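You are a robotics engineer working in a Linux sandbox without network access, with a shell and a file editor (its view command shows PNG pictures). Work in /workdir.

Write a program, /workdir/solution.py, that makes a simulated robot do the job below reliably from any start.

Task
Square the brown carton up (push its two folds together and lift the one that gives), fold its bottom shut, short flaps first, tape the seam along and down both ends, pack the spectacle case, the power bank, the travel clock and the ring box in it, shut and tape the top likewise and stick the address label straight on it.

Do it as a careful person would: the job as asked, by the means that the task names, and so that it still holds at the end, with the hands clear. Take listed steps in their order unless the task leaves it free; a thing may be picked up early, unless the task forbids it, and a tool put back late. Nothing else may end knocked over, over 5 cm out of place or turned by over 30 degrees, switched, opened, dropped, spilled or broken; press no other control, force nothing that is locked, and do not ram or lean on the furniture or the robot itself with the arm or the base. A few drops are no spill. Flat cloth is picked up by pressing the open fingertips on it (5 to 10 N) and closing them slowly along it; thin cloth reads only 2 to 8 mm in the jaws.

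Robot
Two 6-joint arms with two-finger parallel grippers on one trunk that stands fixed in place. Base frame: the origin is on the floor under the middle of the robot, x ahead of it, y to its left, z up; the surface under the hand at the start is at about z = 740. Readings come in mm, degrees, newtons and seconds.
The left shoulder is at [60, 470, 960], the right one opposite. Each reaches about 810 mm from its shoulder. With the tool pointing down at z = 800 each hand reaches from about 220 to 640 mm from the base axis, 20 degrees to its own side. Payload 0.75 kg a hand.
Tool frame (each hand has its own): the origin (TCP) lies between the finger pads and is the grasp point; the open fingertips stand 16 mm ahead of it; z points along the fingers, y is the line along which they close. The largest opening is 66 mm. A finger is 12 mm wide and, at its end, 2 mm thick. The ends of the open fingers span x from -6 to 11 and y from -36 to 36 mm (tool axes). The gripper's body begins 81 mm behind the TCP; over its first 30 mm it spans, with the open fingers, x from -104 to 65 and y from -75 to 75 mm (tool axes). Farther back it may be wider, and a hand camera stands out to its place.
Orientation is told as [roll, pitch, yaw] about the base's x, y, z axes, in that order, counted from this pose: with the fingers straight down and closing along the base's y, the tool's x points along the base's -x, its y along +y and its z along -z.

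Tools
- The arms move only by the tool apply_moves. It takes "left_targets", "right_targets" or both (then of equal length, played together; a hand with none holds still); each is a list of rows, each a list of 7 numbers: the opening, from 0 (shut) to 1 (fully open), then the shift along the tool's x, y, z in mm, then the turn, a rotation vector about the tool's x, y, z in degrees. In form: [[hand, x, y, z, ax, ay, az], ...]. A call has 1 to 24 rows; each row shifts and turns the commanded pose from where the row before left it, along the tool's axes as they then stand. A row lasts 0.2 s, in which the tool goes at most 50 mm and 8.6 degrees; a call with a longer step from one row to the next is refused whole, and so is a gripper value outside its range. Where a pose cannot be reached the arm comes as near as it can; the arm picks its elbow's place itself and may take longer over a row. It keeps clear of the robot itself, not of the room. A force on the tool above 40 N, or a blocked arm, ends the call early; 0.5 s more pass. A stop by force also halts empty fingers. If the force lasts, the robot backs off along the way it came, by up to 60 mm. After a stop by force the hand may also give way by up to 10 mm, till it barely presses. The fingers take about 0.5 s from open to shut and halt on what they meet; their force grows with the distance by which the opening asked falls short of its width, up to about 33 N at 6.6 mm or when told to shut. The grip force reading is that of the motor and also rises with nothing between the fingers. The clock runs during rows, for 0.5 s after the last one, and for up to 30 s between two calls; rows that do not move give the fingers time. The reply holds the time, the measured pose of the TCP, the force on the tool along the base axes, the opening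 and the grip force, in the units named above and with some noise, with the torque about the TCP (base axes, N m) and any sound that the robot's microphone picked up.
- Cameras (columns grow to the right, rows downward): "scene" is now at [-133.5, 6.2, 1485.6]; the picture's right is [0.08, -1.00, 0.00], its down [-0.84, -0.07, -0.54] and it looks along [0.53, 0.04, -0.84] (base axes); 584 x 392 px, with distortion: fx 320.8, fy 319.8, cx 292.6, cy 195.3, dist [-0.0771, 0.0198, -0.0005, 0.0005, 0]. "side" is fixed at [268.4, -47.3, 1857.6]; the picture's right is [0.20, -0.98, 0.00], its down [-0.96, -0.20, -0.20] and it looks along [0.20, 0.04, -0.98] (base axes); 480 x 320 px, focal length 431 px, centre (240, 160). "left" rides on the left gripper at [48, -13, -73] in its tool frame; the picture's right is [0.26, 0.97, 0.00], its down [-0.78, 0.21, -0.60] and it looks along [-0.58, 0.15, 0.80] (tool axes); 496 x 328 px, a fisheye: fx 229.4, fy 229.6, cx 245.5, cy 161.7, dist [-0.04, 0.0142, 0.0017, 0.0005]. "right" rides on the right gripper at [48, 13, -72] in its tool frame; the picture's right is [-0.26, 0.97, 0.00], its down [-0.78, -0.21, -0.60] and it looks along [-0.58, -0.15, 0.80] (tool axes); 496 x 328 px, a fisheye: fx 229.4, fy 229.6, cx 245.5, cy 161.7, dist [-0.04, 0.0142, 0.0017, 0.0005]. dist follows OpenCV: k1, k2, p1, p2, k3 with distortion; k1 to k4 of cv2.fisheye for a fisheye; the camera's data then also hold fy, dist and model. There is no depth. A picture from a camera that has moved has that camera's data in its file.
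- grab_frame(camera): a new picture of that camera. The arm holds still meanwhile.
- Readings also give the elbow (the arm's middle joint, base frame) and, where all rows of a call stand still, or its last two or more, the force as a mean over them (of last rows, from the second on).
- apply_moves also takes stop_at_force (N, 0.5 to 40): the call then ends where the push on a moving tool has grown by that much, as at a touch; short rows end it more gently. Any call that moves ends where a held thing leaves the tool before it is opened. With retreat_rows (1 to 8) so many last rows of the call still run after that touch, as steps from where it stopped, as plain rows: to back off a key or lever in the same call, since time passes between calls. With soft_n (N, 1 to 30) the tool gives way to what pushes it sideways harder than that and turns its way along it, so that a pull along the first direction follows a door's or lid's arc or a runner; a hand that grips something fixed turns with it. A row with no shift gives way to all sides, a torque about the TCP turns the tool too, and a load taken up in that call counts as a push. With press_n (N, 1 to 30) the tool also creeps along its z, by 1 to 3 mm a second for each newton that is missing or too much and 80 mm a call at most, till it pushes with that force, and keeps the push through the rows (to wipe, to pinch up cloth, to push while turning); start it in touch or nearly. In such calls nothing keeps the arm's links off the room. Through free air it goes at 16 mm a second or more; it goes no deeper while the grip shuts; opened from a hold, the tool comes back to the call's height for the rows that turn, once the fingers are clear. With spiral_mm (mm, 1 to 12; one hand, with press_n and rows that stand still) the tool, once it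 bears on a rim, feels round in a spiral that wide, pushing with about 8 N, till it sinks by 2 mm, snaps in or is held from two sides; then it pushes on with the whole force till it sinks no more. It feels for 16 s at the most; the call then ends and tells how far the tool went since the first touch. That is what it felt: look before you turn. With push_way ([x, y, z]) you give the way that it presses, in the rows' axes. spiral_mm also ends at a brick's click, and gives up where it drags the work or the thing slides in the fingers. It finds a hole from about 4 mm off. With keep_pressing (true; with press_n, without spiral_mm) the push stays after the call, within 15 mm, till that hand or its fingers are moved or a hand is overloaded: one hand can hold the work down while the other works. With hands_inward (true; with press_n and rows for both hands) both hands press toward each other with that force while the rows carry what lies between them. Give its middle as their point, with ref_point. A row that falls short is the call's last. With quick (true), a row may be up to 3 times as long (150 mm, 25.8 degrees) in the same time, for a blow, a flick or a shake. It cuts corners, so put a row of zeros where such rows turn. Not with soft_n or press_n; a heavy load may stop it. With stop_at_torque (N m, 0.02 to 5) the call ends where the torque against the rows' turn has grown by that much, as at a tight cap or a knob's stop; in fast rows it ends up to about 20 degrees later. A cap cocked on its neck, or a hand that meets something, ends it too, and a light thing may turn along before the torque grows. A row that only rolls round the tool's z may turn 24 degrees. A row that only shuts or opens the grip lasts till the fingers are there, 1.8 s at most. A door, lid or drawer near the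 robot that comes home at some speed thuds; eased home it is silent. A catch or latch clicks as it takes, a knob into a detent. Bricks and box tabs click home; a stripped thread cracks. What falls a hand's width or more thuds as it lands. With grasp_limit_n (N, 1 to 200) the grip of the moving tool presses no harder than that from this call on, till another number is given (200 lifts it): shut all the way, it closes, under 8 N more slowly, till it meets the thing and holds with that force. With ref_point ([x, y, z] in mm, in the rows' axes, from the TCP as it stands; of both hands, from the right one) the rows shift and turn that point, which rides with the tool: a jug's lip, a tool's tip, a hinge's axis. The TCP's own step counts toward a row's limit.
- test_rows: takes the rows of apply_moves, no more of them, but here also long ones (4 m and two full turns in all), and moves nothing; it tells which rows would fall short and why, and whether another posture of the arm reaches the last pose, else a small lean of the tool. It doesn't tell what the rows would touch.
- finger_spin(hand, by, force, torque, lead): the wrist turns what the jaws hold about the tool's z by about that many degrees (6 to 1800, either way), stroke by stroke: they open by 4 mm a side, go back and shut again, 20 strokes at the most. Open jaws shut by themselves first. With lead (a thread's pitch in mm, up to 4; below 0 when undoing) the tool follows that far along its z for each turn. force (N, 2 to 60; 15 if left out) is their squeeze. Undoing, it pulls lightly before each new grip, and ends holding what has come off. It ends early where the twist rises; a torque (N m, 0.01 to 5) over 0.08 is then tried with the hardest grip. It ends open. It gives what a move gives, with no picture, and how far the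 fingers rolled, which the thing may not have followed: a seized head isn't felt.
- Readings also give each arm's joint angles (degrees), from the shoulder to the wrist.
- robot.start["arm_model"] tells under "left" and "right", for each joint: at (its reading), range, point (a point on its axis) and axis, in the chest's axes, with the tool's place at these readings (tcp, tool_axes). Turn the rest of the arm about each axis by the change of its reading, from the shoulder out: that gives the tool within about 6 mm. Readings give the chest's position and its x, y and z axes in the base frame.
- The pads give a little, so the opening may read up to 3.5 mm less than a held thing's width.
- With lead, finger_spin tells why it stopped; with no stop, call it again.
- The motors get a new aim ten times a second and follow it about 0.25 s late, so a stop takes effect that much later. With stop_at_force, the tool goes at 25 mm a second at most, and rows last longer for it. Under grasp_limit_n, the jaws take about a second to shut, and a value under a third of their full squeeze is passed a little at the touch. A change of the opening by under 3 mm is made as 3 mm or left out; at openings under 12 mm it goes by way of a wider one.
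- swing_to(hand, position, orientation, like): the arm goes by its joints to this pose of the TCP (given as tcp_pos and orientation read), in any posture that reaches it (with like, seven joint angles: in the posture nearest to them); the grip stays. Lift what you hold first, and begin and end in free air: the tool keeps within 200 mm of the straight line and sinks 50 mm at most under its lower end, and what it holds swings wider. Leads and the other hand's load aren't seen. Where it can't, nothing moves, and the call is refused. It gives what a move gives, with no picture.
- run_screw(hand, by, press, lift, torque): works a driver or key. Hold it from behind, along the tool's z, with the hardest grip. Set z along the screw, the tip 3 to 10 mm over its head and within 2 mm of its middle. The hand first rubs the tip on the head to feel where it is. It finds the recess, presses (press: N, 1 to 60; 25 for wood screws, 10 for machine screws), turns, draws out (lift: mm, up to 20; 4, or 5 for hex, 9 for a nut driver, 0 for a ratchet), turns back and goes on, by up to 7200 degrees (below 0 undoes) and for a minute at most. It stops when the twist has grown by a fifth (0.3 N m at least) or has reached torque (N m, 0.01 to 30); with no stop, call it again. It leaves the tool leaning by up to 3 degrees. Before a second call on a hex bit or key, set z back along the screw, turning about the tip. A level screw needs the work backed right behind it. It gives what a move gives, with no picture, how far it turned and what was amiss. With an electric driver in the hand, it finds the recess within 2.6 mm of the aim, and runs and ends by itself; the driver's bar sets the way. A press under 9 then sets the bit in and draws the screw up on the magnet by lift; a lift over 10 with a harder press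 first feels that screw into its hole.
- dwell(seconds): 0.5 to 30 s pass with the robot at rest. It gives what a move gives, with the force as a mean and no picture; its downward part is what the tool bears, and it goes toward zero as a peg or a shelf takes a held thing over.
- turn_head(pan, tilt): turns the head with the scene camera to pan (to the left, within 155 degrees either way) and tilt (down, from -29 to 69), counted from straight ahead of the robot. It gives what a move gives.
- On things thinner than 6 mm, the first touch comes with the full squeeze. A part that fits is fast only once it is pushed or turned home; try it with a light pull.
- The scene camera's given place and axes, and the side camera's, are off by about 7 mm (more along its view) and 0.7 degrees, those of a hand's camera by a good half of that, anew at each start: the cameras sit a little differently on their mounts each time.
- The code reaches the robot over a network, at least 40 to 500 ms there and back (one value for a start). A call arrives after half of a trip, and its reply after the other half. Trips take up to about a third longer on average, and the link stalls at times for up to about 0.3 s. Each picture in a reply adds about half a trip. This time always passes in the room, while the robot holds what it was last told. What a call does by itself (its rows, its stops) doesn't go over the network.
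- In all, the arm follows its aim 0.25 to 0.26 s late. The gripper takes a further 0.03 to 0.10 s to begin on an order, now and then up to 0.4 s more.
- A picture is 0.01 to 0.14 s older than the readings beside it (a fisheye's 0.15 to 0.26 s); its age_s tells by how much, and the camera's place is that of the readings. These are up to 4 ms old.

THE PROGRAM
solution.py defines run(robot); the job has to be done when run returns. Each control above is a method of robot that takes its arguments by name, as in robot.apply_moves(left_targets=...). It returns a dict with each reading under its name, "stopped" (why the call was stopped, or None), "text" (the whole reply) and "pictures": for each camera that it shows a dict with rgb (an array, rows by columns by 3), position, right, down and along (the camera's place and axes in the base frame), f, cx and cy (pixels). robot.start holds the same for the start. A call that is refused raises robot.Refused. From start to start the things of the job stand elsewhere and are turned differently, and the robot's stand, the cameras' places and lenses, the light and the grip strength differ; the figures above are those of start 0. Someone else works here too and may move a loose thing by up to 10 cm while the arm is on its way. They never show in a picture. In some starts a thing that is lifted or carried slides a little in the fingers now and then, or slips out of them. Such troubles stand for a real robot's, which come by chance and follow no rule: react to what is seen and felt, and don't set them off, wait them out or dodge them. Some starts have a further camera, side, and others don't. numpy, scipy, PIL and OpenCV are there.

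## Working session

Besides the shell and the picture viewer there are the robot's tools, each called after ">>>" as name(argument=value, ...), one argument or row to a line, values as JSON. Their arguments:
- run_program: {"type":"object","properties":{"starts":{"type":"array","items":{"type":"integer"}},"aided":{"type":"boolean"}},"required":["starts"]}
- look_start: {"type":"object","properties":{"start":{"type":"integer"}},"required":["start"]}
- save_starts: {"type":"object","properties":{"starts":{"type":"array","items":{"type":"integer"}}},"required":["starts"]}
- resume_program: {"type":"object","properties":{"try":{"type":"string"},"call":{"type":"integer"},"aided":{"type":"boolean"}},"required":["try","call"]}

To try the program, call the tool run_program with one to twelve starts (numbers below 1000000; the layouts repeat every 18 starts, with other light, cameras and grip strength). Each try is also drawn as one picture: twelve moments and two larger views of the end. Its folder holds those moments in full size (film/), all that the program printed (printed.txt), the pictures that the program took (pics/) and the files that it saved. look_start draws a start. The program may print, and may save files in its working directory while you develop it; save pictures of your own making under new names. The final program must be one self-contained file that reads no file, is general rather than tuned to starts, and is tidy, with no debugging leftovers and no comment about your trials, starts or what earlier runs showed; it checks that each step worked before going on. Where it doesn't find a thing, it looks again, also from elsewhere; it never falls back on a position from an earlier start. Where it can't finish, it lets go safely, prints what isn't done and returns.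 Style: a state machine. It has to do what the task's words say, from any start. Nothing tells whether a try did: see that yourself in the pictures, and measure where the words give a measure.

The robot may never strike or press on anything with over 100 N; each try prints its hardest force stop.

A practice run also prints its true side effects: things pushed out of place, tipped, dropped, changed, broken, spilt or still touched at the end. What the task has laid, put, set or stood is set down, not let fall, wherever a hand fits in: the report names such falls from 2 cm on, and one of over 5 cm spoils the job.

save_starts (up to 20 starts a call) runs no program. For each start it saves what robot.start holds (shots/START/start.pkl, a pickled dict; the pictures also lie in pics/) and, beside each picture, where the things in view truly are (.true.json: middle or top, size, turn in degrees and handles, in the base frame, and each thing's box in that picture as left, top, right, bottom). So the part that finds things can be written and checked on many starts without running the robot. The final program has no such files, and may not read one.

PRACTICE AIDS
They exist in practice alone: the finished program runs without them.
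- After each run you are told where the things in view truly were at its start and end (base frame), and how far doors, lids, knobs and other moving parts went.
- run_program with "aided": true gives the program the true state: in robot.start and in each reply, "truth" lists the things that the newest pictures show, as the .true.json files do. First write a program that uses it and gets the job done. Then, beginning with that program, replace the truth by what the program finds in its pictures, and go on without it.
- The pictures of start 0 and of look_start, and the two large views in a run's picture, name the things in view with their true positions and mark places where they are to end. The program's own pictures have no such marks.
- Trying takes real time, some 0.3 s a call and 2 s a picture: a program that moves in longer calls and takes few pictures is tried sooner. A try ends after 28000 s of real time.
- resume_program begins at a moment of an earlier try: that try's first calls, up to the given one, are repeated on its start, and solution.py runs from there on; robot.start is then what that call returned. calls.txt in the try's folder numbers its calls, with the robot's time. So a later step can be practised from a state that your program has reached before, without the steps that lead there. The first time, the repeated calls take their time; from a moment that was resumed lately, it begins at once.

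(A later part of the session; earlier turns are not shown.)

>>> run_program(
  starts=[126,127,128,129,132,133,135,137,138,139,140,143],
)

```text
start 126: the program ran to its end; ended at 1589 s after 654 calls; force stops 0; side effects: none; picture: runs/114_start126/film.png
truly, at the start (base frame, mm): spectacle case middle [312.0, 275.0, 757.0], turned -97.0 degrees; brown carton inside top [432.0, 23.0, 828.0], turned -95.0 degrees; power bank middle [462.0, 357.0, 751.0], turned 173.0 degrees; travel clock middle [353.0, 469.0, 753.0], turned 147.0 degrees; ring box middle [418.0, 224.0, 757.0], turned -161.0 degrees; address label middle [642.0, -410.0, 815.0], turned -60.0 degrees; brown carton front bottom flap middle [383.0, 27.0, 742.0], turned to 0.0 degrees (shut 90.0, open 0.0); brown carton back bottom flap middle [369.0, -142.0, 752.0], turned to 0.0 degrees (shut 90.0, open 0.0); brown carton left bottom flap middle [389.0, 62.0, 749.0], turned to 0.0 degrees (shut 90.0, open 0.0); brown carton back wall middle [462.0, -150.0, 752.0], turned to 178.0 degrees (shut 90.0, open 0.0); brown carton left wall middle [479.0, 54.0, 749.0], turned to 2.0 degrees (shut 90.0, open 0.0); brown carton front top flap middle [570.0, 12.0, 742.0], turned to 0.0 degrees (shut 90.0, open 0.0); brown carton back top flap middle [556.0, -157.0, 752.0], turned to 0.0 degrees (shut 90.0, open 0.0); brown carton left top flap middle [569.0, 47.0, 749.0], turned to 0.0 degrees (shut 90.0, open 0.0); red tape gun middle [421.0, -398.0, 769.0], turned 49.0 degrees
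truly, at the end (base frame, mm): brown carton middle [303.0, -155.0, 792.0], turned 143.0 degrees; spectacle case middle [347.0, -79.0, 762.0], turned -127.0 degrees; brown carton inside top [355.0, -86.0, 748.0], turned 143.0 degrees; power bank middle [407.0, -122.0, 758.0], turned -38.0 degrees; travel clock middle [296.0, -39.0, 760.0], turned -128.0 degrees; ring box middle [351.0, -82.0, 796.0], turned 144.0 degrees; address label middle [325.0, -118.0, 845.0], turned -126.0 degrees
truly, parts that move: brown carton front bottom flap turns from 90 (shut) to 0 (open) degrees: 0 at the start, 0 to 90.3 on the way, 90 at the end; brown carton back bottom flap turns from 90 (shut) to 0 (open) degrees: 0 at the start, 0 to 90.3 on the way, 90 at the end; brown carton left bottom flap turns from 90 (shut) to 0 (open) degrees: 0 at the start, -0.5 to 148.8 on the way, 89.7 at the end; brown carton back wall turns from 90 (shut) to 0 (open) degrees: 178 at the start, 45.1 to 178 on the way, 90.5 at the end; brown carton left wall turns from 90 (shut) to 0 (open) degrees: 2 at the start, 2 to 134.9 on the way, 89.5 at the end; brown carton front top flap turns from 90 (shut) to 0 (open) degrees: 0 at the start, -0.3 to 90.3 on the way, 90.1 at the end; brown carton back top flap turns from 90 (shut) to 0 (open) degrees: 0 at the start, -0.6 to 90.3 on the way, 90.1 at the end; brown carton left top flap turns from 90 (shut) to 0 (open) degrees: 0 at the start, 0 to 143.7 on the way, 89.9 at the end
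all done

start 127: the program ran to its end; ended at 1471 s after 663 calls; force stops 0; side effects: none; picture: runs/114_start127/film.png
truly, at the start (base frame, mm): brown carton middle [445.0, 45.0, 742.0], turned -90.0 degrees; spectacle case middle [370.0, 235.0, 757.0], turned -2.0 degrees; brown carton inside top [400.0, 45.0, 828.0], turned -90.0 degrees; power bank middle [486.0, 354.0, 751.0], turned -85.0 degrees; travel clock middle [381.0, 326.0, 753.0], turned 92.0 degrees; ring box middle [322.0, 421.0, 757.0], turned 148.0 degrees; address label middle [605.0, -410.0, 815.0], turned -90.0 degrees; brown carton back bottom flap middle [351.0, -125.0, 752.0], turned to 0.0 degrees (shut 90.0, open 0.0); brown carton front bottom flap middle [351.0, 45.0, 742.0], turned to 0.0 degrees (shut 90.0, open 0.0); brown carton left bottom flap middle [355.0, 80.0, 749.0], turned to 0.0 degrees (shut 90.0, open 0.0); brown carton back wall middle [445.0, -125.0, 752.0], turned to 178.0 degrees (shut 90.0, open 0.0); brown carton left wall middle [445.0, 80.0, 749.0], turned to 2.0 degrees (shut 90.0, open 0.0); brown carton left top flap middle [535.0, 80.0, 749.0], turned to 0.0 degrees (shut 90.0, open 0.0); brown carton back top flap middle [539.0, -125.0, 752.0], turned to 0.0 degrees (shut 90.0, open 0.0); brown carton front top flap middle [539.0, 45.0, 742.0], turned to 0.0 degrees (shut 90.0, open 0.0); red tape gun middle [411.0, -396.0, 769.0], turned 45.0 degrees
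truly, at the end (base frame, mm): brown carton middle [313.0, -158.0, 792.0], turned 143.0 degrees; spectacle case middle [358.0, -84.0, 762.0], turned -128.0 degrees; brown carton inside top [365.0, -88.0, 748.0], turned 143.0 degrees; power bank middle [417.0, -128.0, 758.0], turned 142.0 degrees; travel clock middle [306.0, -43.0, 760.0], turned -127.0 degrees; ring box middle [361.0, -85.0, 796.0], turned 53.0 degrees; address label middle [335.0, -124.0, 845.0], turned -128.0 degrees
truly, parts that move: brown carton back bottom flap turns from 90 (shut) to 0 (open) degrees: 0 at the start, 0 to 90.3 on the way, 90 at the end; brown carton front bottom flap turns from 90 (shut) to 0 (open) degrees: 0 at the start, 0 to 90.3 on the way, 90 at the end; brown carton left bottom flap turns from 90 (shut) to 0 (open) degrees: 0 at the start, -1 to 148.2 on the way, 89.7 at the end; brown carton back wall turns from 90 (shut) to 0 (open) degrees: 178 at the start, 45 to 178 on the way, 90.5 at the end; brown carton left wall turns from 90 (shut) to 0 (open) degrees: 2 at the start, 2 to 135 on the way, 89.5 at the end; brown carton left top flap turns from 90 (shut) to 0 (open) degrees: 0 at the start, -0.3 to 143.7 on the way, 89.8 at the end; brown carton back top flap turns from 90 (shut) to 0 (open) degrees: 0 at the start, -0.3 to 90.3 on the way, 90 at the end; brown carton front top flap turns from 90 (shut) to 0 (open) degrees: 0 at the start, 0 to 90.3 on the way, 90.1 at the end
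all done

start 128: the program ran to its end; ended at 1506 s after 658 calls; force stops 0; side effects: none; picture: runs/114_start128/film.png
truly, at the start (base frame, mm): brown carton middle [463.0, 13.0, 742.0], turned -119.0 degrees; spectacle case middle [355.0, 240.0, 757.0], turned 14.0 degrees; brown carton inside top [424.0, 34.0, 828.0], turned -119.0 degrees; power bank middle [434.0, 351.0, 751.0], turned 99.0 degrees; travel clock middle [560.0, 360.0, 753.0], turned -4.0 degrees; ring box middle [549.0, 258.0, 757.0], turned -47.0 degrees; address label middle [664.0, -377.0, 815.0], turned -115.0 degrees; brown carton back bottom flap middle [298.0, -90.0, 752.0], turned to 0.0 degrees (shut 90.0, open 0.0); brown carton back wall middle [380.0, -136.0, 752.0], turned to 178.0 degrees (shut 90.0, open 0.0); brown carton back top flap middle [462.0, -181.0, 752.0], turned to 0.0 degrees (shut 90.0, open 0.0); brown carton front bottom flap middle [381.0, 58.0, 742.0], turned to 0.0 degrees (shut 90.0, open 0.0); brown carton left bottom flap middle [402.0, 87.0, 749.0], turned to 0.0 degrees (shut 90.0, open 0.0); brown carton left wall middle [480.0, 43.0, 749.0], turned to 2.0 degrees (shut 90.0, open 0.0); brown carton front top flap middle [545.0, -33.0, 742.0], turned to 0.0 degrees (shut 90.0, open 0.0); brown carton left top flap middle [559.0, -1.0, 749.0], turned to 0.0 degrees (shut 90.0, open 0.0); red tape gun middle [433.0, -401.0, 769.0], turned 39.0 degrees
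truly, at the end (base frame, mm): brown carton middle [311.0, -157.0, 792.0], turned 142.0 degrees; spectacle case middle [356.0, -84.0, 762.0], turned -128.0 degrees; brown carton inside top [364.0, -89.0, 748.0], turned 142.0 degrees; power bank middle [418.0, -129.0, 758.0], turned -39.0 degrees; travel clock middle [309.0, -42.0, 760.0], turned 51.0 degrees; ring box middle [361.0, -82.0, 796.0], turned -130.0 degrees; address label middle [333.0, -122.0, 845.0], turned -129.0 degrees
truly, parts that move: brown carton back bottom flap turns from 90 (shut) to 0 (open) degrees: 0 at the start, 0 to 90.3 on the way, 90 at the end; brown carton back wall turns from 90 (shut) to 0 (open) degrees: 178 at the start, 45.1 to 178 on the way, 90.4 at the end; brown carton back top flap turns from 90 (shut) to 0 (open) degrees: 0 at the start, -1.3 to 90.3 on the way, 90 at the end; brown carton front bottom flap turns from 90 (shut) to 0 (open) degrees: 0 at the start, 0 to 90.3 on the way, 90 at the end; brown carton left bottom flap turns from 90 (shut) to 0 (open) degrees: 0 at the start, -0.9 to 148 on the way, 89.7 at the end; brown carton left wall turns from 90 (shut) to 0 (open) degrees: 2 at the start, 2 to 134.9 on the way, 89.6 at the end; brown carton front top flap turns from 90 (shut) to 0 (open) degrees: 0 at the start, -0.5 to 90.3 on the way, 90.1 at the end; brown carton left top flap turns from 90 (shut) to 0 (open) degrees: 0 at the start, -0.2 to 143.8 on the way, 89.8 at the end
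take_good: the power bank was moved
all done

start 129: the program ran to its end; ended at 1685 s after 745 calls; force stops 0; side effects: none; picture: runs/114_start129/film.png
truly, at the start (base frame, mm): spectacle case middle [449.0, 235.0, 757.0], turned 16.0 degrees; brown carton inside top [455.0, 16.0, 828.0], turned -94.0 degrees; power bank middle [585.0, 333.0, 751.0], turned -65.0 degrees; travel clock middle [317.0, 258.0, 753.0], turned 83.0 degrees; ring box middle [486.0, 355.0, 757.0], turned -104.0 degrees; address label middle [644.0, -387.0, 815.0], turned -86.0 degrees; brown carton back bottom flap middle [395.0, -150.0, 752.0], turned to 0.0 degrees (shut 90.0, open 0.0); brown carton front bottom flap middle [406.0, 19.0, 742.0], turned to 0.0 degrees (shut 90.0, open 0.0); brown carton left bottom flap middle [412.0, 54.0, 749.0], turned to 0.0 degrees (shut 90.0, open 0.0); brown carton back wall middle [489.0, -156.0, 752.0], turned to 178.0 degrees (shut 90.0, open 0.0); brown carton left wall middle [502.0, 48.0, 749.0], turned to 2.0 degrees (shut 90.0, open 0.0); brown carton back top flap middle [582.0, -163.0, 752.0], turned to 0.0 degrees (shut 90.0, open 0.0); brown carton front top flap middle [593.0, 7.0, 742.0], turned to 0.0 degrees (shut 90.0, open 0.0); brown carton left top flap middle [592.0, 42.0, 749.0], turned to 0.0 degrees (shut 90.0, open 0.0); red tape gun middle [399.0, -410.0, 769.0], turned 44.0 degrees; carton leaflet middle [774.0, -41.0, 873.0], turned -102.0 degrees
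truly, at the end (base frame, mm): brown carton middle [305.0, -159.0, 792.0], turned 142.0 degrees; spectacle case middle [353.0, -83.0, 762.0], turned -130.0 degrees; brown carton inside top [359.0, -91.0, 748.0], turned 142.0 degrees; power bank middle [412.0, -132.0, 758.0], turned -39.0 degrees; travel clock middle [299.0, -45.0, 760.0], turned 141.0 degrees; ring box middle [353.0, -86.0, 796.0], turned 141.0 degrees; address label middle [328.0, -126.0, 845.0], turned -129.0 degrees
truly, parts that move: brown carton back bottom flap turns from 90 (shut) to 0 (open) degrees: 0 at the start, 0 to 90.3 on the way, 90 at the end; brown carton front bottom flap turns from 90 (shut) to 0 (open) degrees: 0 at the start, 0 to 90.3 on the way, 90 at the end; brown carton left bottom flap turns from 90 (shut) to 0 (open) degrees: 0 at the start, -0.1 to 148.1 on the way, 89.7 at the end; brown carton back wall turns from 90 (shut) to 0 (open) degrees: 178 at the start, 45 to 178 on the way, 90.6 at the end; brown carton left wall turns from 90 (shut) to 0 (open) degrees: 2 at the start, 2 to 135 on the way, 89.4 at the end; brown carton back top flap turns from 90 (shut) to 0 (open) degrees: 0 at the start, -1.7 to 90.3 on the way, 90 at the end; brown carton front top flap turns from 90 (shut) to 0 (open) degrees: 0 at the start, 0 to 90.3 on the way, 90.1 at the end; brown carton left top flap turns from 90 (shut) to 0 (open) degrees: 0 at the start, -1.1 to 143.7 on the way, 89.8 at the end
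check_tape: the tape does not lie all along the seam and down both ends
all done

start 132: the program ran to its end; ended at 1475 s after 687 calls; force stops 0; side effects: none; picture: runs/114_start132/film.png
truly, at the start (base frame, mm): brown carton middle [445.0, 45.0, 742.0], turned -90.0 degrees; spectacle case middle [370.0, 235.0, 757.0], turned -2.0 degrees; brown carton inside top [400.0, 45.0, 828.0], turned -90.0 degrees; power bank middle [542.0, 338.0, 751.0], turned -18.0 degrees; travel clock middle [447.0, 411.0, 753.0], turned -180.0 degrees; ring box middle [301.0, 352.0, 757.0], turned -109.0 degrees; address label middle [605.0, -410.0, 815.0], turned -90.0 degrees; brown carton left bottom flap middle [355.0, 80.0, 749.0], turned to 0.0 degrees (shut 90.0, open 0.0); brown carton left wall middle [445.0, 80.0, 749.0], turned to 2.0 degrees (shut 90.0, open 0.0); brown carton back bottom flap middle [351.0, -125.0, 752.0], turned to 0.0 degrees (shut 90.0, open 0.0); brown carton front bottom flap middle [351.0, 45.0, 742.0], turned to 0.0 degrees (shut 90.0, open 0.0); brown carton left top flap middle [535.0, 80.0, 749.0], turned to 0.0 degrees (shut 90.0, open 0.0); brown carton back wall middle [445.0, -125.0, 752.0], turned to 178.0 degrees (shut 90.0, open 0.0); brown carton front top flap middle [539.0, 45.0, 742.0], turned to 0.0 degrees (shut 90.0, open 0.0); brown carton back top flap middle [539.0, -125.0, 752.0], turned to 0.0 degrees (shut 90.0, open 0.0)
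truly, at the end (base frame, mm): brown carton middle [309.0, -159.0, 792.0], turned 142.0 degrees; spectacle case middle [356.0, -83.0, 760.0], turned -128.0 degrees; brown carton inside top [362.0, -90.0, 748.0], turned 142.0 degrees; power bank middle [417.0, -130.0, 758.0], turned -38.0 degrees; travel clock middle [308.0, -40.0, 760.0], turned -128.0 degrees; ring box middle [358.0, -82.0, 794.0], turned -38.0 degrees; address label middle [328.0, -124.0, 845.0], turned -129.0 degrees
truly, parts that move: brown carton left bottom flap turns from 90 (shut) to 0 (open) degrees: 0 at the start, -0.7 to 148.4 on the way, 89.7 at the end; brown carton left wall turns from 90 (shut) to 0 (open) degrees: 2 at the start, 2 to 134.7 on the way, 89.7 at the end; brown carton back bottom flap turns from 90 (shut) to 0 (open) degrees: 0 at the start, 0 to 90.4 on the way, 90 at the end; brown carton front bottom flap turns from 90 (shut) to 0 (open) degrees: 0 at the start, 0 to 90.4 on the way, 90 at the end; brown carton left top flap turns from 90 (shut) to 0 (open) degrees: 0 at the start, -0.6 to 143.7 on the way, 89.7 at the end; brown carton back wall turns from 90 (shut) to 0 (open) degrees: 178 at the start, 45.3 to 178 on the way, 90.3 at the end; brown carton front top flap turns from 90 (shut) to 0 (open) degrees: 0 at the start, -0.5 to 90.3 on the way, 90 at the end; brown carton back top flap turns from 90 (shut) to 0 (open) degrees: 0 at the start, 0 to 90.3 on the way, 90 at the end
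take_good: the ring box was moved
all done

start 133: the program ran to its end; ended at 1756 s after 686 calls; force stops 0; side effects: none; picture: runs/114_start133/film.png
truly, at the start (base frame, mm): brown carton middle [445.0, 45.0, 742.0], turned -90.0 degrees; spectacle case middle [370.0, 235.0, 757.0], turned -2.0 degrees; brown carton inside top [400.0, 45.0, 828.0], turned -90.0 degrees; power bank middle [552.0, 326.0, 751.0], turned 63.0 degrees; travel clock middle [378.0, 314.0, 753.0], turned -169.0 degrees; ring box middle [449.0, 408.0, 757.0], turned -55.0 degrees; address label middle [605.0, -410.0, 815.0], turned -90.0 degrees; brown carton back bottom flap middle [351.0, -125.0, 752.0], turned to 0.0 degrees (shut 90.0, open 0.0); brown carton front bottom flap middle [351.0, 45.0, 742.0], turned to 0.0 degrees (shut 90.0, open 0.0); brown carton left bottom flap middle [355.0, 80.0, 749.0], turned to 0.0 degrees (shut 90.0, open 0.0); brown carton back wall middle [445.0, -125.0, 752.0], turned to 178.0 degrees (shut 90.0, open 0.0); brown carton left wall middle [445.0, 80.0, 749.0], turned to 2.0 degrees (shut 90.0, open 0.0); brown carton back top flap middle [539.0, -125.0, 752.0], turned to 0.0 degrees (shut 90.0, open 0.0); brown carton front top flap middle [539.0, 45.0, 742.0], turned to 0.0 degrees (shut 90.0, open 0.0); brown carton left top flap middle [535.0, 80.0, 749.0], turned to 0.0 degrees (shut 90.0, open 0.0); red tape gun middle [411.0, -396.0, 769.0], turned 45.0 degrees
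truly, at the end (base frame, mm): brown carton middle [304.0, -160.0, 792.0], turned 143.0 degrees; spectacle case middle [347.0, -89.0, 762.0], turned -128.0 degrees; brown carton inside top [356.0, -91.0, 748.0], turned 143.0 degrees; power bank middle [410.0, -128.0, 758.0], turned -38.0 degrees; travel clock middle [297.0, -46.0, 760.0], turned -38.0 degrees; ring box middle [351.0, -82.0, 796.0], turned -127.0 degrees; address label middle [325.0, -124.0, 845.0], turned -128.0 degrees
truly, parts that move: brown carton back bottom flap turns from 90 (shut) to 0 (open) degrees: 0 at the start, 0 to 90.3 on the way, 90 at the end; brown carton front bottom flap turns from 90 (shut) to 0 (open) degrees: 0 at the start, 0 to 90.3 on the way, 90 at the end; brown carton left bottom flap turns from 90 (shut) to 0 (open) degrees: 0 at the start, -0.3 to 148.7 on the way, 89.7 at the end; brown carton back wall turns from 90 (shut) to 0 (open) degrees: 178 at the start, 45 to 178 on the way, 90.8 at the end; brown carton left wall turns from 90 (shut) to 0 (open) degrees: 2 at the start, 2 to 135 on the way, 89.2 at the end; brown carton back top flap turns from 90 (shut) to 0 (open) degrees: 0 at the start, -0.1 to 90.3 on the way, 90 at the end; brown carton front top flap turns from 90 (shut) to 0 (open) degrees: 0 at the start, -0.2 to 90.3 on the way, 89.9 at the end; brown carton left top flap turns from 90 (shut) to 0 (open) degrees: 0 at the start, -0.5 to 143.7 on the way, 89.7 at the end
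take_good: the ring box was moved
all done

start 135: the program ran to its end; ended at 1455 s after 642 calls; force stops 0; side effects: none; picture: runs/114_start135/film.png
truly, at the start (base frame, mm): spectacle case middle [321.0, 231.0, 757.0], turned 5.0 degrees; brown carton inside top [405.0, 49.0, 828.0], turned -111.0 degrees; power bank middle [402.0, 361.0, 751.0], turned -115.0 degrees; travel clock middle [252.0, 315.0, 753.0], turned 88.0 degrees; ring box middle [290.0, 455.0, 757.0], turned -1.0 degrees; address label middle [566.0, -449.0, 815.0], turned -92.0 degrees; brown carton back bottom flap middle [300.0, -93.0, 752.0], turned to 0.0 degrees (shut 90.0, open 0.0); brown carton back wall middle [387.0, -126.0, 752.0], turned to 178.0 degrees (shut 90.0, open 0.0); brown carton back top flap middle [475.0, -159.0, 752.0], turned to 0.0 degrees (shut 90.0, open 0.0); brown carton front bottom flap middle [359.0, 66.0, 742.0], turned to 0.0 degrees (shut 90.0, open 0.0); brown carton left bottom flap middle [375.0, 98.0, 749.0], turned to 0.0 degrees (shut 90.0, open 0.0); brown carton left wall middle [459.0, 66.0, 749.0], turned to 2.0 degrees (shut 90.0, open 0.0); brown carton front top flap middle [535.0, 0.0, 742.0], turned to 0.0 degrees (shut 90.0, open 0.0); brown carton left top flap middle [544.0, 34.0, 749.0], turned to 0.0 degrees (shut 90.0, open 0.0); red tape gun middle [370.0, -443.0, 769.0], turned 53.0 degrees; carton leaflet middle [742.0, 13.0, 873.0], turned -81.0 degrees
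truly, at the end (base frame, mm): brown carton middle [309.0, -158.0, 792.0], turned 141.0 degrees; spectacle case middle [360.0, -84.0, 762.0], turned -130.0 degrees; brown carton inside top [364.0, -90.0, 748.0], turned 141.0 degrees; power bank middle [416.0, -133.0, 758.0], turned 140.0 degrees; travel clock middle [309.0, -44.0, 760.0], turned 49.0 degrees; ring box middle [361.0, -88.0, 796.0], turned -129.0 degrees; address label middle [389.0, -498.0, 1186.0], turned -139.0 degrees
truly, parts that move: brown carton back bottom flap turns from 90 (shut) to 0 (open) degrees: 0 at the start, 0 to 90.3 on the way, 90 at the end; brown carton back wall turns from 90 (shut) to 0 (open) degrees: 178 at the start, 45.4 to 178 on the way, 90.5 at the end; brown carton back top flap turns from 90 (shut) to 0 (open) degrees: 0 at the start, -0.2 to 90.4 on the way, 90.2 at the end; brown carton front bottom flap turns from 90 (shut) to 0 (open) degrees: 0 at the start, 0 to 90.3 on the way, 90 at the end; brown carton left bottom flap turns from 90 (shut) to 0 (open) degrees: 0 at the start, -1.8 to 147.4 on the way, 89.7 at the end; brown carton left wall turns from 90 (shut) to 0 (open) degrees: 2 at the start, 2 to 134.6 on the way, 89.5 at the end; brown carton front top flap turns from 90 (shut) to 0 (open) degrees: 0 at the start, 0 to 90.3 on the way, 90.1 at the end; brown carton left top flap turns from 90 (shut) to 0 (open) degrees: 0 at the start, -1.4 to 143.7 on the way, 89.9 at the end
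lay_label: the carton seems to have been moved
lay_label: it found no way there; nothing moved
lay_label: it found no way there; nothing moved
lay_label: it found no way there; nothing moved
not done: stick the label on straight

start 137: the program ran to its end; ended at 1498 s after 662 calls; force stops 0; side effects: none; picture: runs/114_start137/film.png
truly, at the start (base frame, mm): brown carton middle [444.0, 19.0, 742.0], turned -103.0 degrees; spectacle case middle [384.0, 227.0, 757.0], turned 4.0 degrees; brown carton inside top [401.0, 29.0, 828.0], turned -103.0 degrees; power bank middle [574.0, 305.0, 751.0], turned -85.0 degrees; travel clock middle [377.0, 359.0, 753.0], turned 136.0 degrees; ring box middle [468.0, 337.0, 757.0], turned 85.0 degrees; address label middle [703.0, -361.0, 815.0], turned -117.0 degrees; brown carton back bottom flap middle [315.0, -126.0, 752.0], turned to 0.0 degrees (shut 90.0, open 0.0); brown carton back wall middle [407.0, -147.0, 752.0], turned to 178.0 degrees (shut 90.0, open 0.0); brown carton front bottom flap middle [353.0, 39.0, 742.0], turned to 0.0 degrees (shut 90.0, open 0.0); brown carton left bottom flap middle [364.0, 73.0, 749.0], turned to 0.0 degrees (shut 90.0, open 0.0); brown carton left wall middle [452.0, 53.0, 749.0], turned to 2.0 degrees (shut 90.0, open 0.0); brown carton back top flap middle [498.0, -168.0, 752.0], turned to 0.0 degrees (shut 90.0, open 0.0); brown carton front top flap middle [536.0, -2.0, 742.0], turned to 0.0 degrees (shut 90.0, open 0.0); brown carton left top flap middle [540.0, 33.0, 749.0], turned to 0.0 degrees (shut 90.0, open 0.0)
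truly, at the end (base frame, mm): brown carton middle [314.0, -153.0, 792.0], turned 145.0 degrees; spectacle case middle [354.0, -74.0, 762.0], turned -127.0 degrees; brown carton inside top [364.0, -82.0, 748.0], turned 145.0 degrees; power bank middle [419.0, -116.0, 758.0], turned -37.0 degrees; travel clock middle [302.0, -35.0, 760.0], turned -127.0 degrees; ring box middle [357.0, -77.0, 796.0], turned 54.0 degrees; address label middle [331.0, -113.0, 845.0], turned -125.0 degrees
truly, parts that move: brown carton back bottom flap turns from 90 (shut) to 0 (open) degrees: 0 at the start, 0 to 90.3 on the way, 90 at the end; brown carton back wall turns from 90 (shut) to 0 (open) degrees: 178 at the start, 45.9 to 178 on the way, 90.9 at the end; brown carton front bottom flap turns from 90 (shut) to 0 (open) degrees: 0 at the start, 0 to 90.3 on the way, 90 at the end; brown carton left bottom flap turns from 90 (shut) to 0 (open) degrees: 0 at the start, -0.1 to 148.9 on the way, 89.7 at the end; brown carton left wall turns from 90 (shut) to 0 (open) degrees: 2 at the start, 2 to 134.1 on the way, 89.1 at the end; brown carton back top flap turns from 90 (shut) to 0 (open) degrees: 0 at the start, -1 to 90.3 on the way, 90.1 at the end; brown carton front top flap turns from 90 (shut) to 0 (open) degrees: 0 at the start, 0 to 90.3 on the way, 90.1 at the end; brown carton left top flap turns from 90 (shut) to 0 (open) degrees: 0 at the start, -0.4 to 143.7 on the way, 89.9 at the end
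all done

start 138: the program ran to its end; ended at 1520 s after 657 calls; force stops 0; side effects: none; picture: runs/114_start138/film.png
truly, at the start (base frame, mm): brown carton middle [353.0, 62.0, 742.0], turned -79.0 degrees; spectacle case middle [350.0, 266.0, 757.0], turned -17.0 degrees; brown carton inside top [309.0, 54.0, 828.0], turned -79.0 degrees; power bank middle [438.0, 388.0, 751.0], turned -66.0 degrees; travel clock middle [487.0, 261.0, 753.0], turned 83.0 degrees; ring box middle [609.0, 309.0, 757.0], turned 79.0 degrees; address label middle [725.0, -362.0, 815.0], turned -100.0 degrees; brown carton front bottom flap middle [261.0, 45.0, 742.0], turned to 0.0 degrees (shut 90.0, open 0.0); brown carton back bottom flap middle [293.0, -122.0, 752.0], turned to 0.0 degrees (shut 90.0, open 0.0); brown carton left bottom flap middle [258.0, 80.0, 749.0], turned to 0.0 degrees (shut 90.0, open 0.0); brown carton back wall middle [385.0, -105.0, 752.0], turned to 178.0 degrees (shut 90.0, open 0.0); brown carton left wall middle [347.0, 97.0, 749.0], turned to 2.0 degrees (shut 90.0, open 0.0); brown carton front top flap middle [445.0, 80.0, 742.0], turned to 0.0 degrees (shut 90.0, open 0.0); brown carton left top flap middle [435.0, 113.0, 749.0], turned to 0.0 degrees (shut 90.0, open 0.0); brown carton back top flap middle [477.0, -87.0, 752.0], turned to 0.0 degrees (shut 90.0, open 0.0)
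truly, at the end (base frame, mm): brown carton middle [306.0, -161.0, 792.0], turned 144.0 degrees; spectacle case middle [351.0, -87.0, 762.0], turned -127.0 degrees; brown carton inside top [357.0, -91.0, 748.0], turned 144.0 degrees; power bank middle [414.0, -133.0, 758.0], turned 143.0 degrees; travel clock middle [299.0, -45.0, 760.0], turned -127.0 degrees; ring box middle [354.0, -87.0, 796.0], turned 53.0 degrees; address label middle [330.0, -125.0, 845.0], turned -127.0 degrees
truly, parts that move: brown carton front bottom flap turns from 90 (shut) to 0 (open) degrees: 0 at the start, 0 to 90.3 on the way, 90 at the end; brown carton back bottom flap turns from 90 (shut) to 0 (open) degrees: 0 at the start, 0 to 90.3 on the way, 90 at the end; brown carton left bottom flap turns from 90 (shut) to 0 (open) degrees: 0 at the start, -0.4 to 148 on the way, 89.7 at the end; brown carton back wall turns from 90 (shut) to 0 (open) degrees: 178 at the start, 45.4 to 178 on the way, 90.5 at the end; brown carton left wall turns from 90 (shut) to 0 (open) degrees: 2 at the start, 2 to 134.6 on the way, 89.5 at the end; brown carton front top flap turns from 90 (shut) to 0 (open) degrees: 0 at the start, 0 to 90.3 on the way, 90.2 at the end; brown carton left top flap turns from 90 (shut) to 0 (open) degrees: 0 at the start, -0.1 to 143.7 on the way, 89.9 at the end; brown carton back top flap turns from 90 (shut) to 0 (open) degrees: 0 at the start, -0.8 to 90.3 on the way, 90 at the end
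stow: the power bank did not go down freely
all done

start 139: the program ran to its end; ended at 1551 s after 656 calls; force stops 0; side effects: none; picture: runs/114_start139/film.png
truly, at the start (base frame, mm): brown carton middle [422.0, 46.0, 742.0], turned -94.0 degrees; spectacle case middle [352.0, 259.0, 757.0], turned -32.0 degrees; brown carton inside top [378.0, 48.0, 828.0], turned -94.0 degrees; power bank middle [612.0, 373.0, 751.0], turned -19.0 degrees; travel clock middle [299.0, 379.0, 753.0], turned -134.0 degrees; ring box middle [454.0, 417.0, 757.0], turned 130.0 degrees; address label middle [650.0, -352.0, 815.0], turned -116.0 degrees; brown carton back bottom flap middle [318.0, -118.0, 752.0], turned to 0.0 degrees (shut 90.0, open 0.0); brown carton back wall middle [411.0, -124.0, 752.0], turned to 178.0 degrees (shut 90.0, open 0.0); brown carton front bottom flap middle [329.0, 52.0, 742.0], turned to 0.0 degrees (shut 90.0, open 0.0); brown carton left bottom flap middle [335.0, 87.0, 749.0], turned to 0.0 degrees (shut 90.0, open 0.0); brown carton left wall middle [425.0, 81.0, 749.0], turned to 2.0 degrees (shut 90.0, open 0.0); brown carton back top flap middle [505.0, -130.0, 752.0], turned to 0.0 degrees (shut 90.0, open 0.0); brown carton front top flap middle [516.0, 39.0, 742.0], turned to 0.0 degrees (shut 90.0, open 0.0); brown carton left top flap middle [514.0, 75.0, 749.0], turned to 0.0 degrees (shut 90.0, open 0.0); red tape gun middle [455.0, -379.0, 769.0], turned 66.0 degrees
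truly, at the end (base frame, mm): brown carton middle [319.0, -160.0, 792.0], turned 144.0 degrees; spectacle case middle [361.0, -88.0, 762.0], turned -127.0 degrees; brown carton inside top [370.0, -91.0, 748.0], turned 144.0 degrees; power bank middle [423.0, -129.0, 758.0], turned -38.0 degrees; travel clock middle [313.0, -46.0, 760.0], turned -128.0 degrees; ring box middle [367.0, -86.0, 796.0], turned 54.0 degrees; address label middle [341.0, -121.0, 845.0], turned -127.0 degrees
truly, parts that move: brown carton back bottom flap turns from 90 (shut) to 0 (open) degrees: 0 at the start, 0 to 90.3 on the way, 90 at the end; brown carton back wall turns from 90 (shut) to 0 (open) degrees: 178 at the start, 45.5 to 178 on the way, 90.7 at the end; brown carton front bottom flap turns from 90 (shut) to 0 (open) degrees: 0 at the start, 0 to 90.3 on the way, 90 at the end; brown carton left bottom flap turns from 90 (shut) to 0 (open) degrees: 0 at the start, -0.8 to 147.7 on the way, 89.7 at the end; brown carton left wall turns from 90 (shut) to 0 (open) degrees: 2 at the start, 2 to 134.5 on the way, 89.3 at the end; brown carton back top flap turns from 90 (shut) to 0 (open) degrees: 0 at the start, -0.3 to 90.4 on the way, 90 at the end; brown carton front top flap turns from 90 (shut) to 0 (open) degrees: 0 at the start, -0.3 to 90.4 on the way, 90.2 at the end; brown carton left top flap turns from 90 (shut) to 0 (open) degrees: 0 at the start, -0.5 to 143.8 on the way, 89.9 at the end
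all done

start 140: the program ran to its end; ended at 1590 s after 688 calls; force stops 0; side effects: none; picture: runs/114_start140/film.png
truly, at the start (base frame, mm): brown carton middle [445.0, 45.0, 742.0], turned -90.0 degrees; spectacle case middle [370.0, 235.0, 757.0], turned -2.0 degrees; brown carton inside top [400.0, 45.0, 828.0], turned -90.0 degrees; power bank middle [605.0, 264.0, 751.0], turned -1.0 degrees; travel clock middle [286.0, 392.0, 753.0], turned -46.0 degrees; ring box middle [425.0, 414.0, 757.0], turned 133.0 degrees; address label middle [605.0, -410.0, 815.0], turned -90.0 degrees; brown carton back bottom flap middle [351.0, -125.0, 752.0], turned to 0.0 degrees (shut 90.0, open 0.0); brown carton front bottom flap middle [351.0, 45.0, 742.0], turned to 0.0 degrees (shut 90.0, open 0.0); brown carton back wall middle [445.0, -125.0, 752.0], turned to 178.0 degrees (shut 90.0, open 0.0); brown carton left bottom flap middle [355.0, 80.0, 749.0], turned to 0.0 degrees (shut 90.0, open 0.0); brown carton left wall middle [445.0, 80.0, 749.0], turned to 2.0 degrees (shut 90.0, open 0.0); brown carton back top flap middle [539.0, -125.0, 752.0], turned to 0.0 degrees (shut 90.0, open 0.0); brown carton front top flap middle [539.0, 45.0, 742.0], turned to 0.0 degrees (shut 90.0, open 0.0); brown carton left top flap middle [535.0, 80.0, 749.0], turned to 0.0 degrees (shut 90.0, open 0.0); red tape gun middle [411.0, -396.0, 769.0], turned 45.0 degrees
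truly, at the end (base frame, mm): brown carton middle [306.0, -168.0, 792.0], turned 143.0 degrees; spectacle case middle [347.0, -91.0, 762.0], turned -127.0 degrees; brown carton inside top [357.0, -99.0, 748.0], turned 143.0 degrees; power bank middle [409.0, -138.0, 758.0], turned -38.0 degrees; travel clock middle [297.0, -52.0, 760.0], turned -38.0 degrees; ring box middle [353.0, -92.0, 796.0], turned 55.0 degrees; address label middle [328.0, -132.0, 845.0], turned -126.0 degrees
truly, parts that move: brown carton back bottom flap turns from 90 (shut) to 0 (open) degrees: 0 at the start, 0 to 90.3 on the way, 90 at the end; brown carton front bottom flap turns from 90 (shut) to 0 (open) degrees: 0 at the start, 0 to 90.3 on the way, 90 at the end; brown carton back wall turns from 90 (shut) to 0 (open) degrees: 178 at the start, 45.5 to 178 on the way, 90.7 at the end; brown carton left bottom flap turns from 90 (shut) to 0 (open) degrees: 0 at the start, -0.6 to 148.3 on the way, 89.7 at the end; brown carton left wall turns from 90 (shut) to 0 (open) degrees: 2 at the start, 2 to 134.5 on the way, 89.3 at the end; brown carton back top flap turns from 90 (shut) to 0 (open) degrees: 0 at the start, -0.7 to 90.3 on the way, 90 at the end; brown carton front top flap turns from 90 (shut) to 0 (open) degrees: 0 at the start, -0.3 to 90.3 on the way, 90.1 at the end; brown carton left top flap turns from 90 (shut) to 0 (open) degrees: 0 at the start, -0.1 to 143.7 on the way, 89.9 at the end
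stow: the power bank did not go down freely
all done

start 143: the program ran to its end; ended at 1431 s after 639 calls; force stops 0; side effects: none; picture: runs/114_start143/film.png
truly, at the start (base frame, mm): brown carton middle [445.0, 45.0, 742.0], turned -90.0 degrees; spectacle case middle [370.0, 235.0, 757.0], turned -2.0 degrees; brown carton inside top [400.0, 45.0, 828.0], turned -90.0 degrees; power bank middle [424.0, 414.0, 751.0], turned -122.0 degrees; travel clock middle [289.0, 417.0, 753.0], turned -5.0 degrees; ring box middle [535.0, 246.0, 757.0], turned 152.0 degrees; address label middle [605.0, -410.0, 815.0], turned -90.0 degrees; brown carton back bottom flap middle [351.0, -125.0, 752.0], turned to 0.0 degrees (shut 90.0, open 0.0); brown carton back wall middle [445.0, -125.0, 752.0], turned to 178.0 degrees (shut 90.0, open 0.0); brown carton front bottom flap middle [351.0, 45.0, 742.0], turned to 0.0 degrees (shut 90.0, open 0.0); brown carton left bottom flap middle [355.0, 80.0, 749.0], turned to 0.0 degrees (shut 90.0, open 0.0); brown carton left wall middle [445.0, 80.0, 749.0], turned to 2.0 degrees (shut 90.0, open 0.0); brown carton back top flap middle [539.0, -125.0, 752.0], turned to 0.0 degrees (shut 90.0, open 0.0); brown carton front top flap middle [539.0, 45.0, 742.0], turned to 0.0 degrees (shut 90.0, open 0.0); brown carton left top flap middle [535.0, 80.0, 749.0], turned to 0.0 degrees (shut 90.0, open 0.0); red tape gun middle [411.0, -396.0, 769.0], turned 45.0 degrees
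truly, at the end (base frame, mm): brown carton middle [306.0, -161.0, 792.0], turned 143.0 degrees; spectacle case middle [352.0, -84.0, 762.0], turned -127.0 degrees; brown carton inside top [359.0, -92.0, 748.0], turned 143.0 degrees; power bank middle [411.0, -129.0, 758.0], turned 142.0 degrees; travel clock middle [303.0, -44.0, 760.0], turned 52.0 degrees; ring box middle [356.0, -87.0, 796.0], turned 52.0 degrees; address label middle [327.0, -123.0, 845.0], turned -128.0 degrees
truly, parts that move: brown carton back bottom flap turns from 90 (shut) to 0 (open) degrees: 0 at the start, 0 to 90.3 on the way, 90 at the end; brown carton back wall turns from 90 (shut) to 0 (open) degrees: 178 at the start, 45 to 178 on the way, 90.5 at the end; brown carton front bottom flap turns from 90 (shut) to 0 (open) degrees: 0 at the start, 0 to 90.3 on the way, 90 at the end; brown carton left bottom flap turns from 90 (shut) to 0 (open) degrees: 0 at the start, -0.5 to 148.2 on the way, 89.7 at the end; brown carton left wall turns from 90 (shut) to 0 (open) degrees: 2 at the start, 2 to 135 on the way, 89.5 at the end; brown carton back top flap turns from 90 (shut) to 0 (open) degrees: 0 at the start, -0.7 to 90.3 on the way, 90 at the end; brown carton front top flap turns from 90 (shut) to 0 (open) degrees: 0 at the start, 0 to 90.3 on the way, 90 at the end; brown carton left top flap turns from 90 (shut) to 0 (open) degrees: 0 at the start, -0.3 to 143.7 on the way, 89.8 at the end
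all done
```

```bash
cd /workdir && tail -45 runs/114_start135/calls.txt | cut -c1-260; cat src/label.py
```

```text
595 1336.8 s apply_moves
596 1339.5 s apply_moves
597 1342.4 s apply_moves
598 1347.9 s apply_moves
599 1349.5 s apply_moves
600 1352.3 s apply_moves
601 1352.4 s grab_frame
602 1352.8 s grab_frame
603 1358.3 s apply_moves
604 1359.9 s apply_moves
605 1361.0 s dwell
606 1361.0 s grab_frame
607 1366.6 s apply_moves
608 1368.2 s apply_moves
609 1368.3 s grab_frame
610 1374.0 s apply_moves
611 1374.8 s apply_moves
612 1376.0 s dwell
613 1376.1 s grab_frame
614 1379.6 s apply_moves
615 1381.4 s swing_to
616 1385.6 s apply_moves
617 1388.4 s apply_moves
618 1390.2 s apply_moves
619 1395.7 s apply_moves
620 1397.3 s apply_moves
621 1398.4 s dwell
622 1398.5 s grab_frame
623 1404.0 s apply_moves
624 1409.4 s apply_moves
625 1411.0 s apply_moves
626 1411.1 s grab_frame
627 1415.7 s apply_moves
628 1417.2 s apply_moves
629 1422.7 s apply_moves
630 1428.1 s apply_moves
631 1433.5 s apply_moves
632 1438.6 s apply_moves
633 1439.8 s apply_moves
634 1442.5 s apply_moves
635 1444.9 s apply_moves
636 1447.7 s apply_moves
637 1451.3 s swing_to
638 1454.2 s apply_moves
639 1455.0 s swing_to
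# ---- Labelling ----

LABEL = [(np.eye(4), vec(57, 38, 0.3))]
FEEDER_HEIGHT = TABLE + 75
AT_FEEDER = (np.abs(PLAN - (630, -430)) < (210, 175)).all(2)


def label_view(body, picture):
    red, yellow, light = against_card(body, picture)
    return picture, ramp(light, 0.0, 0.3) * ramp(-red - yellow, 0.1, 0.3)


def label_lying(x, y, yaw, z=FEEDER_HEIGHT):
    return pose((x, y, z), rot(Z, yaw))


def see_label(body, picture, guess=None, z=FEEDER_HEIGHT):
    """Where the label lies at this height, as x, y and the way from its free end, or None."""
    view = label_view(body, picture)
    if guess is None:
        guess = locate(view, LABEL, z, range(-90, 90, 6), AT_FEEDER)[:3]
    reaches = (4, 3, 3) if picture.camera == "scene" else (24, 12, 6, 3)
    fit = Fit(lambda x: (placed(label_lying(*x, z), LABEL), None), [view], guess, (10, 10, 5), reaches)
    return fit.x if fit.share > 0.45 and fit.agreed > 15 else None


class Labelling:
    """The right hand peels the label off its feeder by the free end, rolls it on to the top and presses it down."""

    SPOT, LENGTH = pose((0, 44, 2.5), rot(Z, 180)), 99.0

    def __init__(self, body):
        self.body, self.arm, self.spot = body, body.right, None

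    def on(self, frame, dip=35, along=-43.0, back=0.0):
        """The hand with its fingertips at a place of the label, closing on its two faces."""
        return frame @ hand((along, 0, 0), slope(0, dip), slope(0, dip + 90), (1, 0, 16 + back))

    def arc(self, angle, up=0.0):
        """The hand when the label's far end is on the carton and the label rises from there at this angle."""
        sn, cs = sincos(angle)
        return self.on(self.spot @ pose((self.LENGTH * (1 - cs), 0, self.LENGTH * sn + up)))

    def peel(self):
        """Pinches the label's free end and lifts it off the feeder."""
        body, arm = self.body, self.arm
        place = body.seek("label", lambda picture: see_label(body, picture), "right")
        arm.carry()
        body.travel(grip={"right": 1}, right=self.on(label_lying(*place), 55, -25, 100))
        seen = see_label(body, body.look("right"), place)
        if seen is None or np.linalg.norm(seen - place) > 25:
            raise Failed("the label was moved")
        grip = self.on(label_lying(*seen))
        body.travel(grip={"right": 0.4}, rate=35, settle=1.5, right=[self.on(label_lying(*seen), back=35), grip])
        body.move(right=grip, speed=20, settle=1.2)
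        body.jaws("right", 0, 5)
        body.joints({"right": arm.kin.lifted(arm.q_goal, 73, 10)}, rate=8)
        if see_label(body, body.look("right"), seen) is not None:
            raise Failed("the label stayed on its feeder")
        arm.carry(held=[apply(inv(self.on(np.eye(4), 0)), LABEL[0][1] * CORNERS)])

    def hover(self, carton):
        self.spot = carton.rim @ self.SPOT
        self.body.travel(rate=35, right=[self.arc(46, 50), self.arc(10)])

    def lay(self):
        """Sets the label's far end on the carton, lowers the rest and draws the fingers out."""
        body = self.body
        body.move(right=self.arc(46, 15), speed=40, settle=1.5)
        body.move(right=[self.arc(angle) for angle in (46, 36, 24, 16, 9)], speed=15)
        self.arm.carry()
        body.jaws("right", 0.12, 4)
        body.move(right=shifted(self.arc(9), self.spot[:3, :3] @ (-35, 0, 2)), speed=15)
        body.move(right=shifted(self.arm.goal, 70 * Z))

    def smooth(self):
        """Presses the label down from its far end to the near one and tells by how much it is askew."""
        body, spot = self.body, self.spot
        planned = vec(*spot[:2, 3], math.degrees(math.atan2(spot[1, 0], spot[0, 0])))
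        seen = see_label(body, body.peer("right", apply(spot, (-60, 0, 190)), spot[:3, 3]), planned, spot[2, 3])
        if seen is None:
            raise Failed("the label is not on the carton")
        tips = [self.on(label_lying(*seen, spot[2, 3]), 75, along) for along in (46, 23, 0, -23, -46)]
        body.travel(grip={"right": 0}, right=[shifted(tips[0], 40 * Z)] + tips)
        body.move(right=shifted(tips[0], 12 * Z), speed=50, settle=2)
        for tip in tips:
            body.move(right=[shifted(tip, by * Z) for by in (8, -7)], speed=12, rest=3)
            body.move(right=shifted(tip, 10 * Z), speed=30, rest=0)
        body.move(right=shifted(tips[-1], 70 * Z))
        return abs(seen[2] - planned[2])
```

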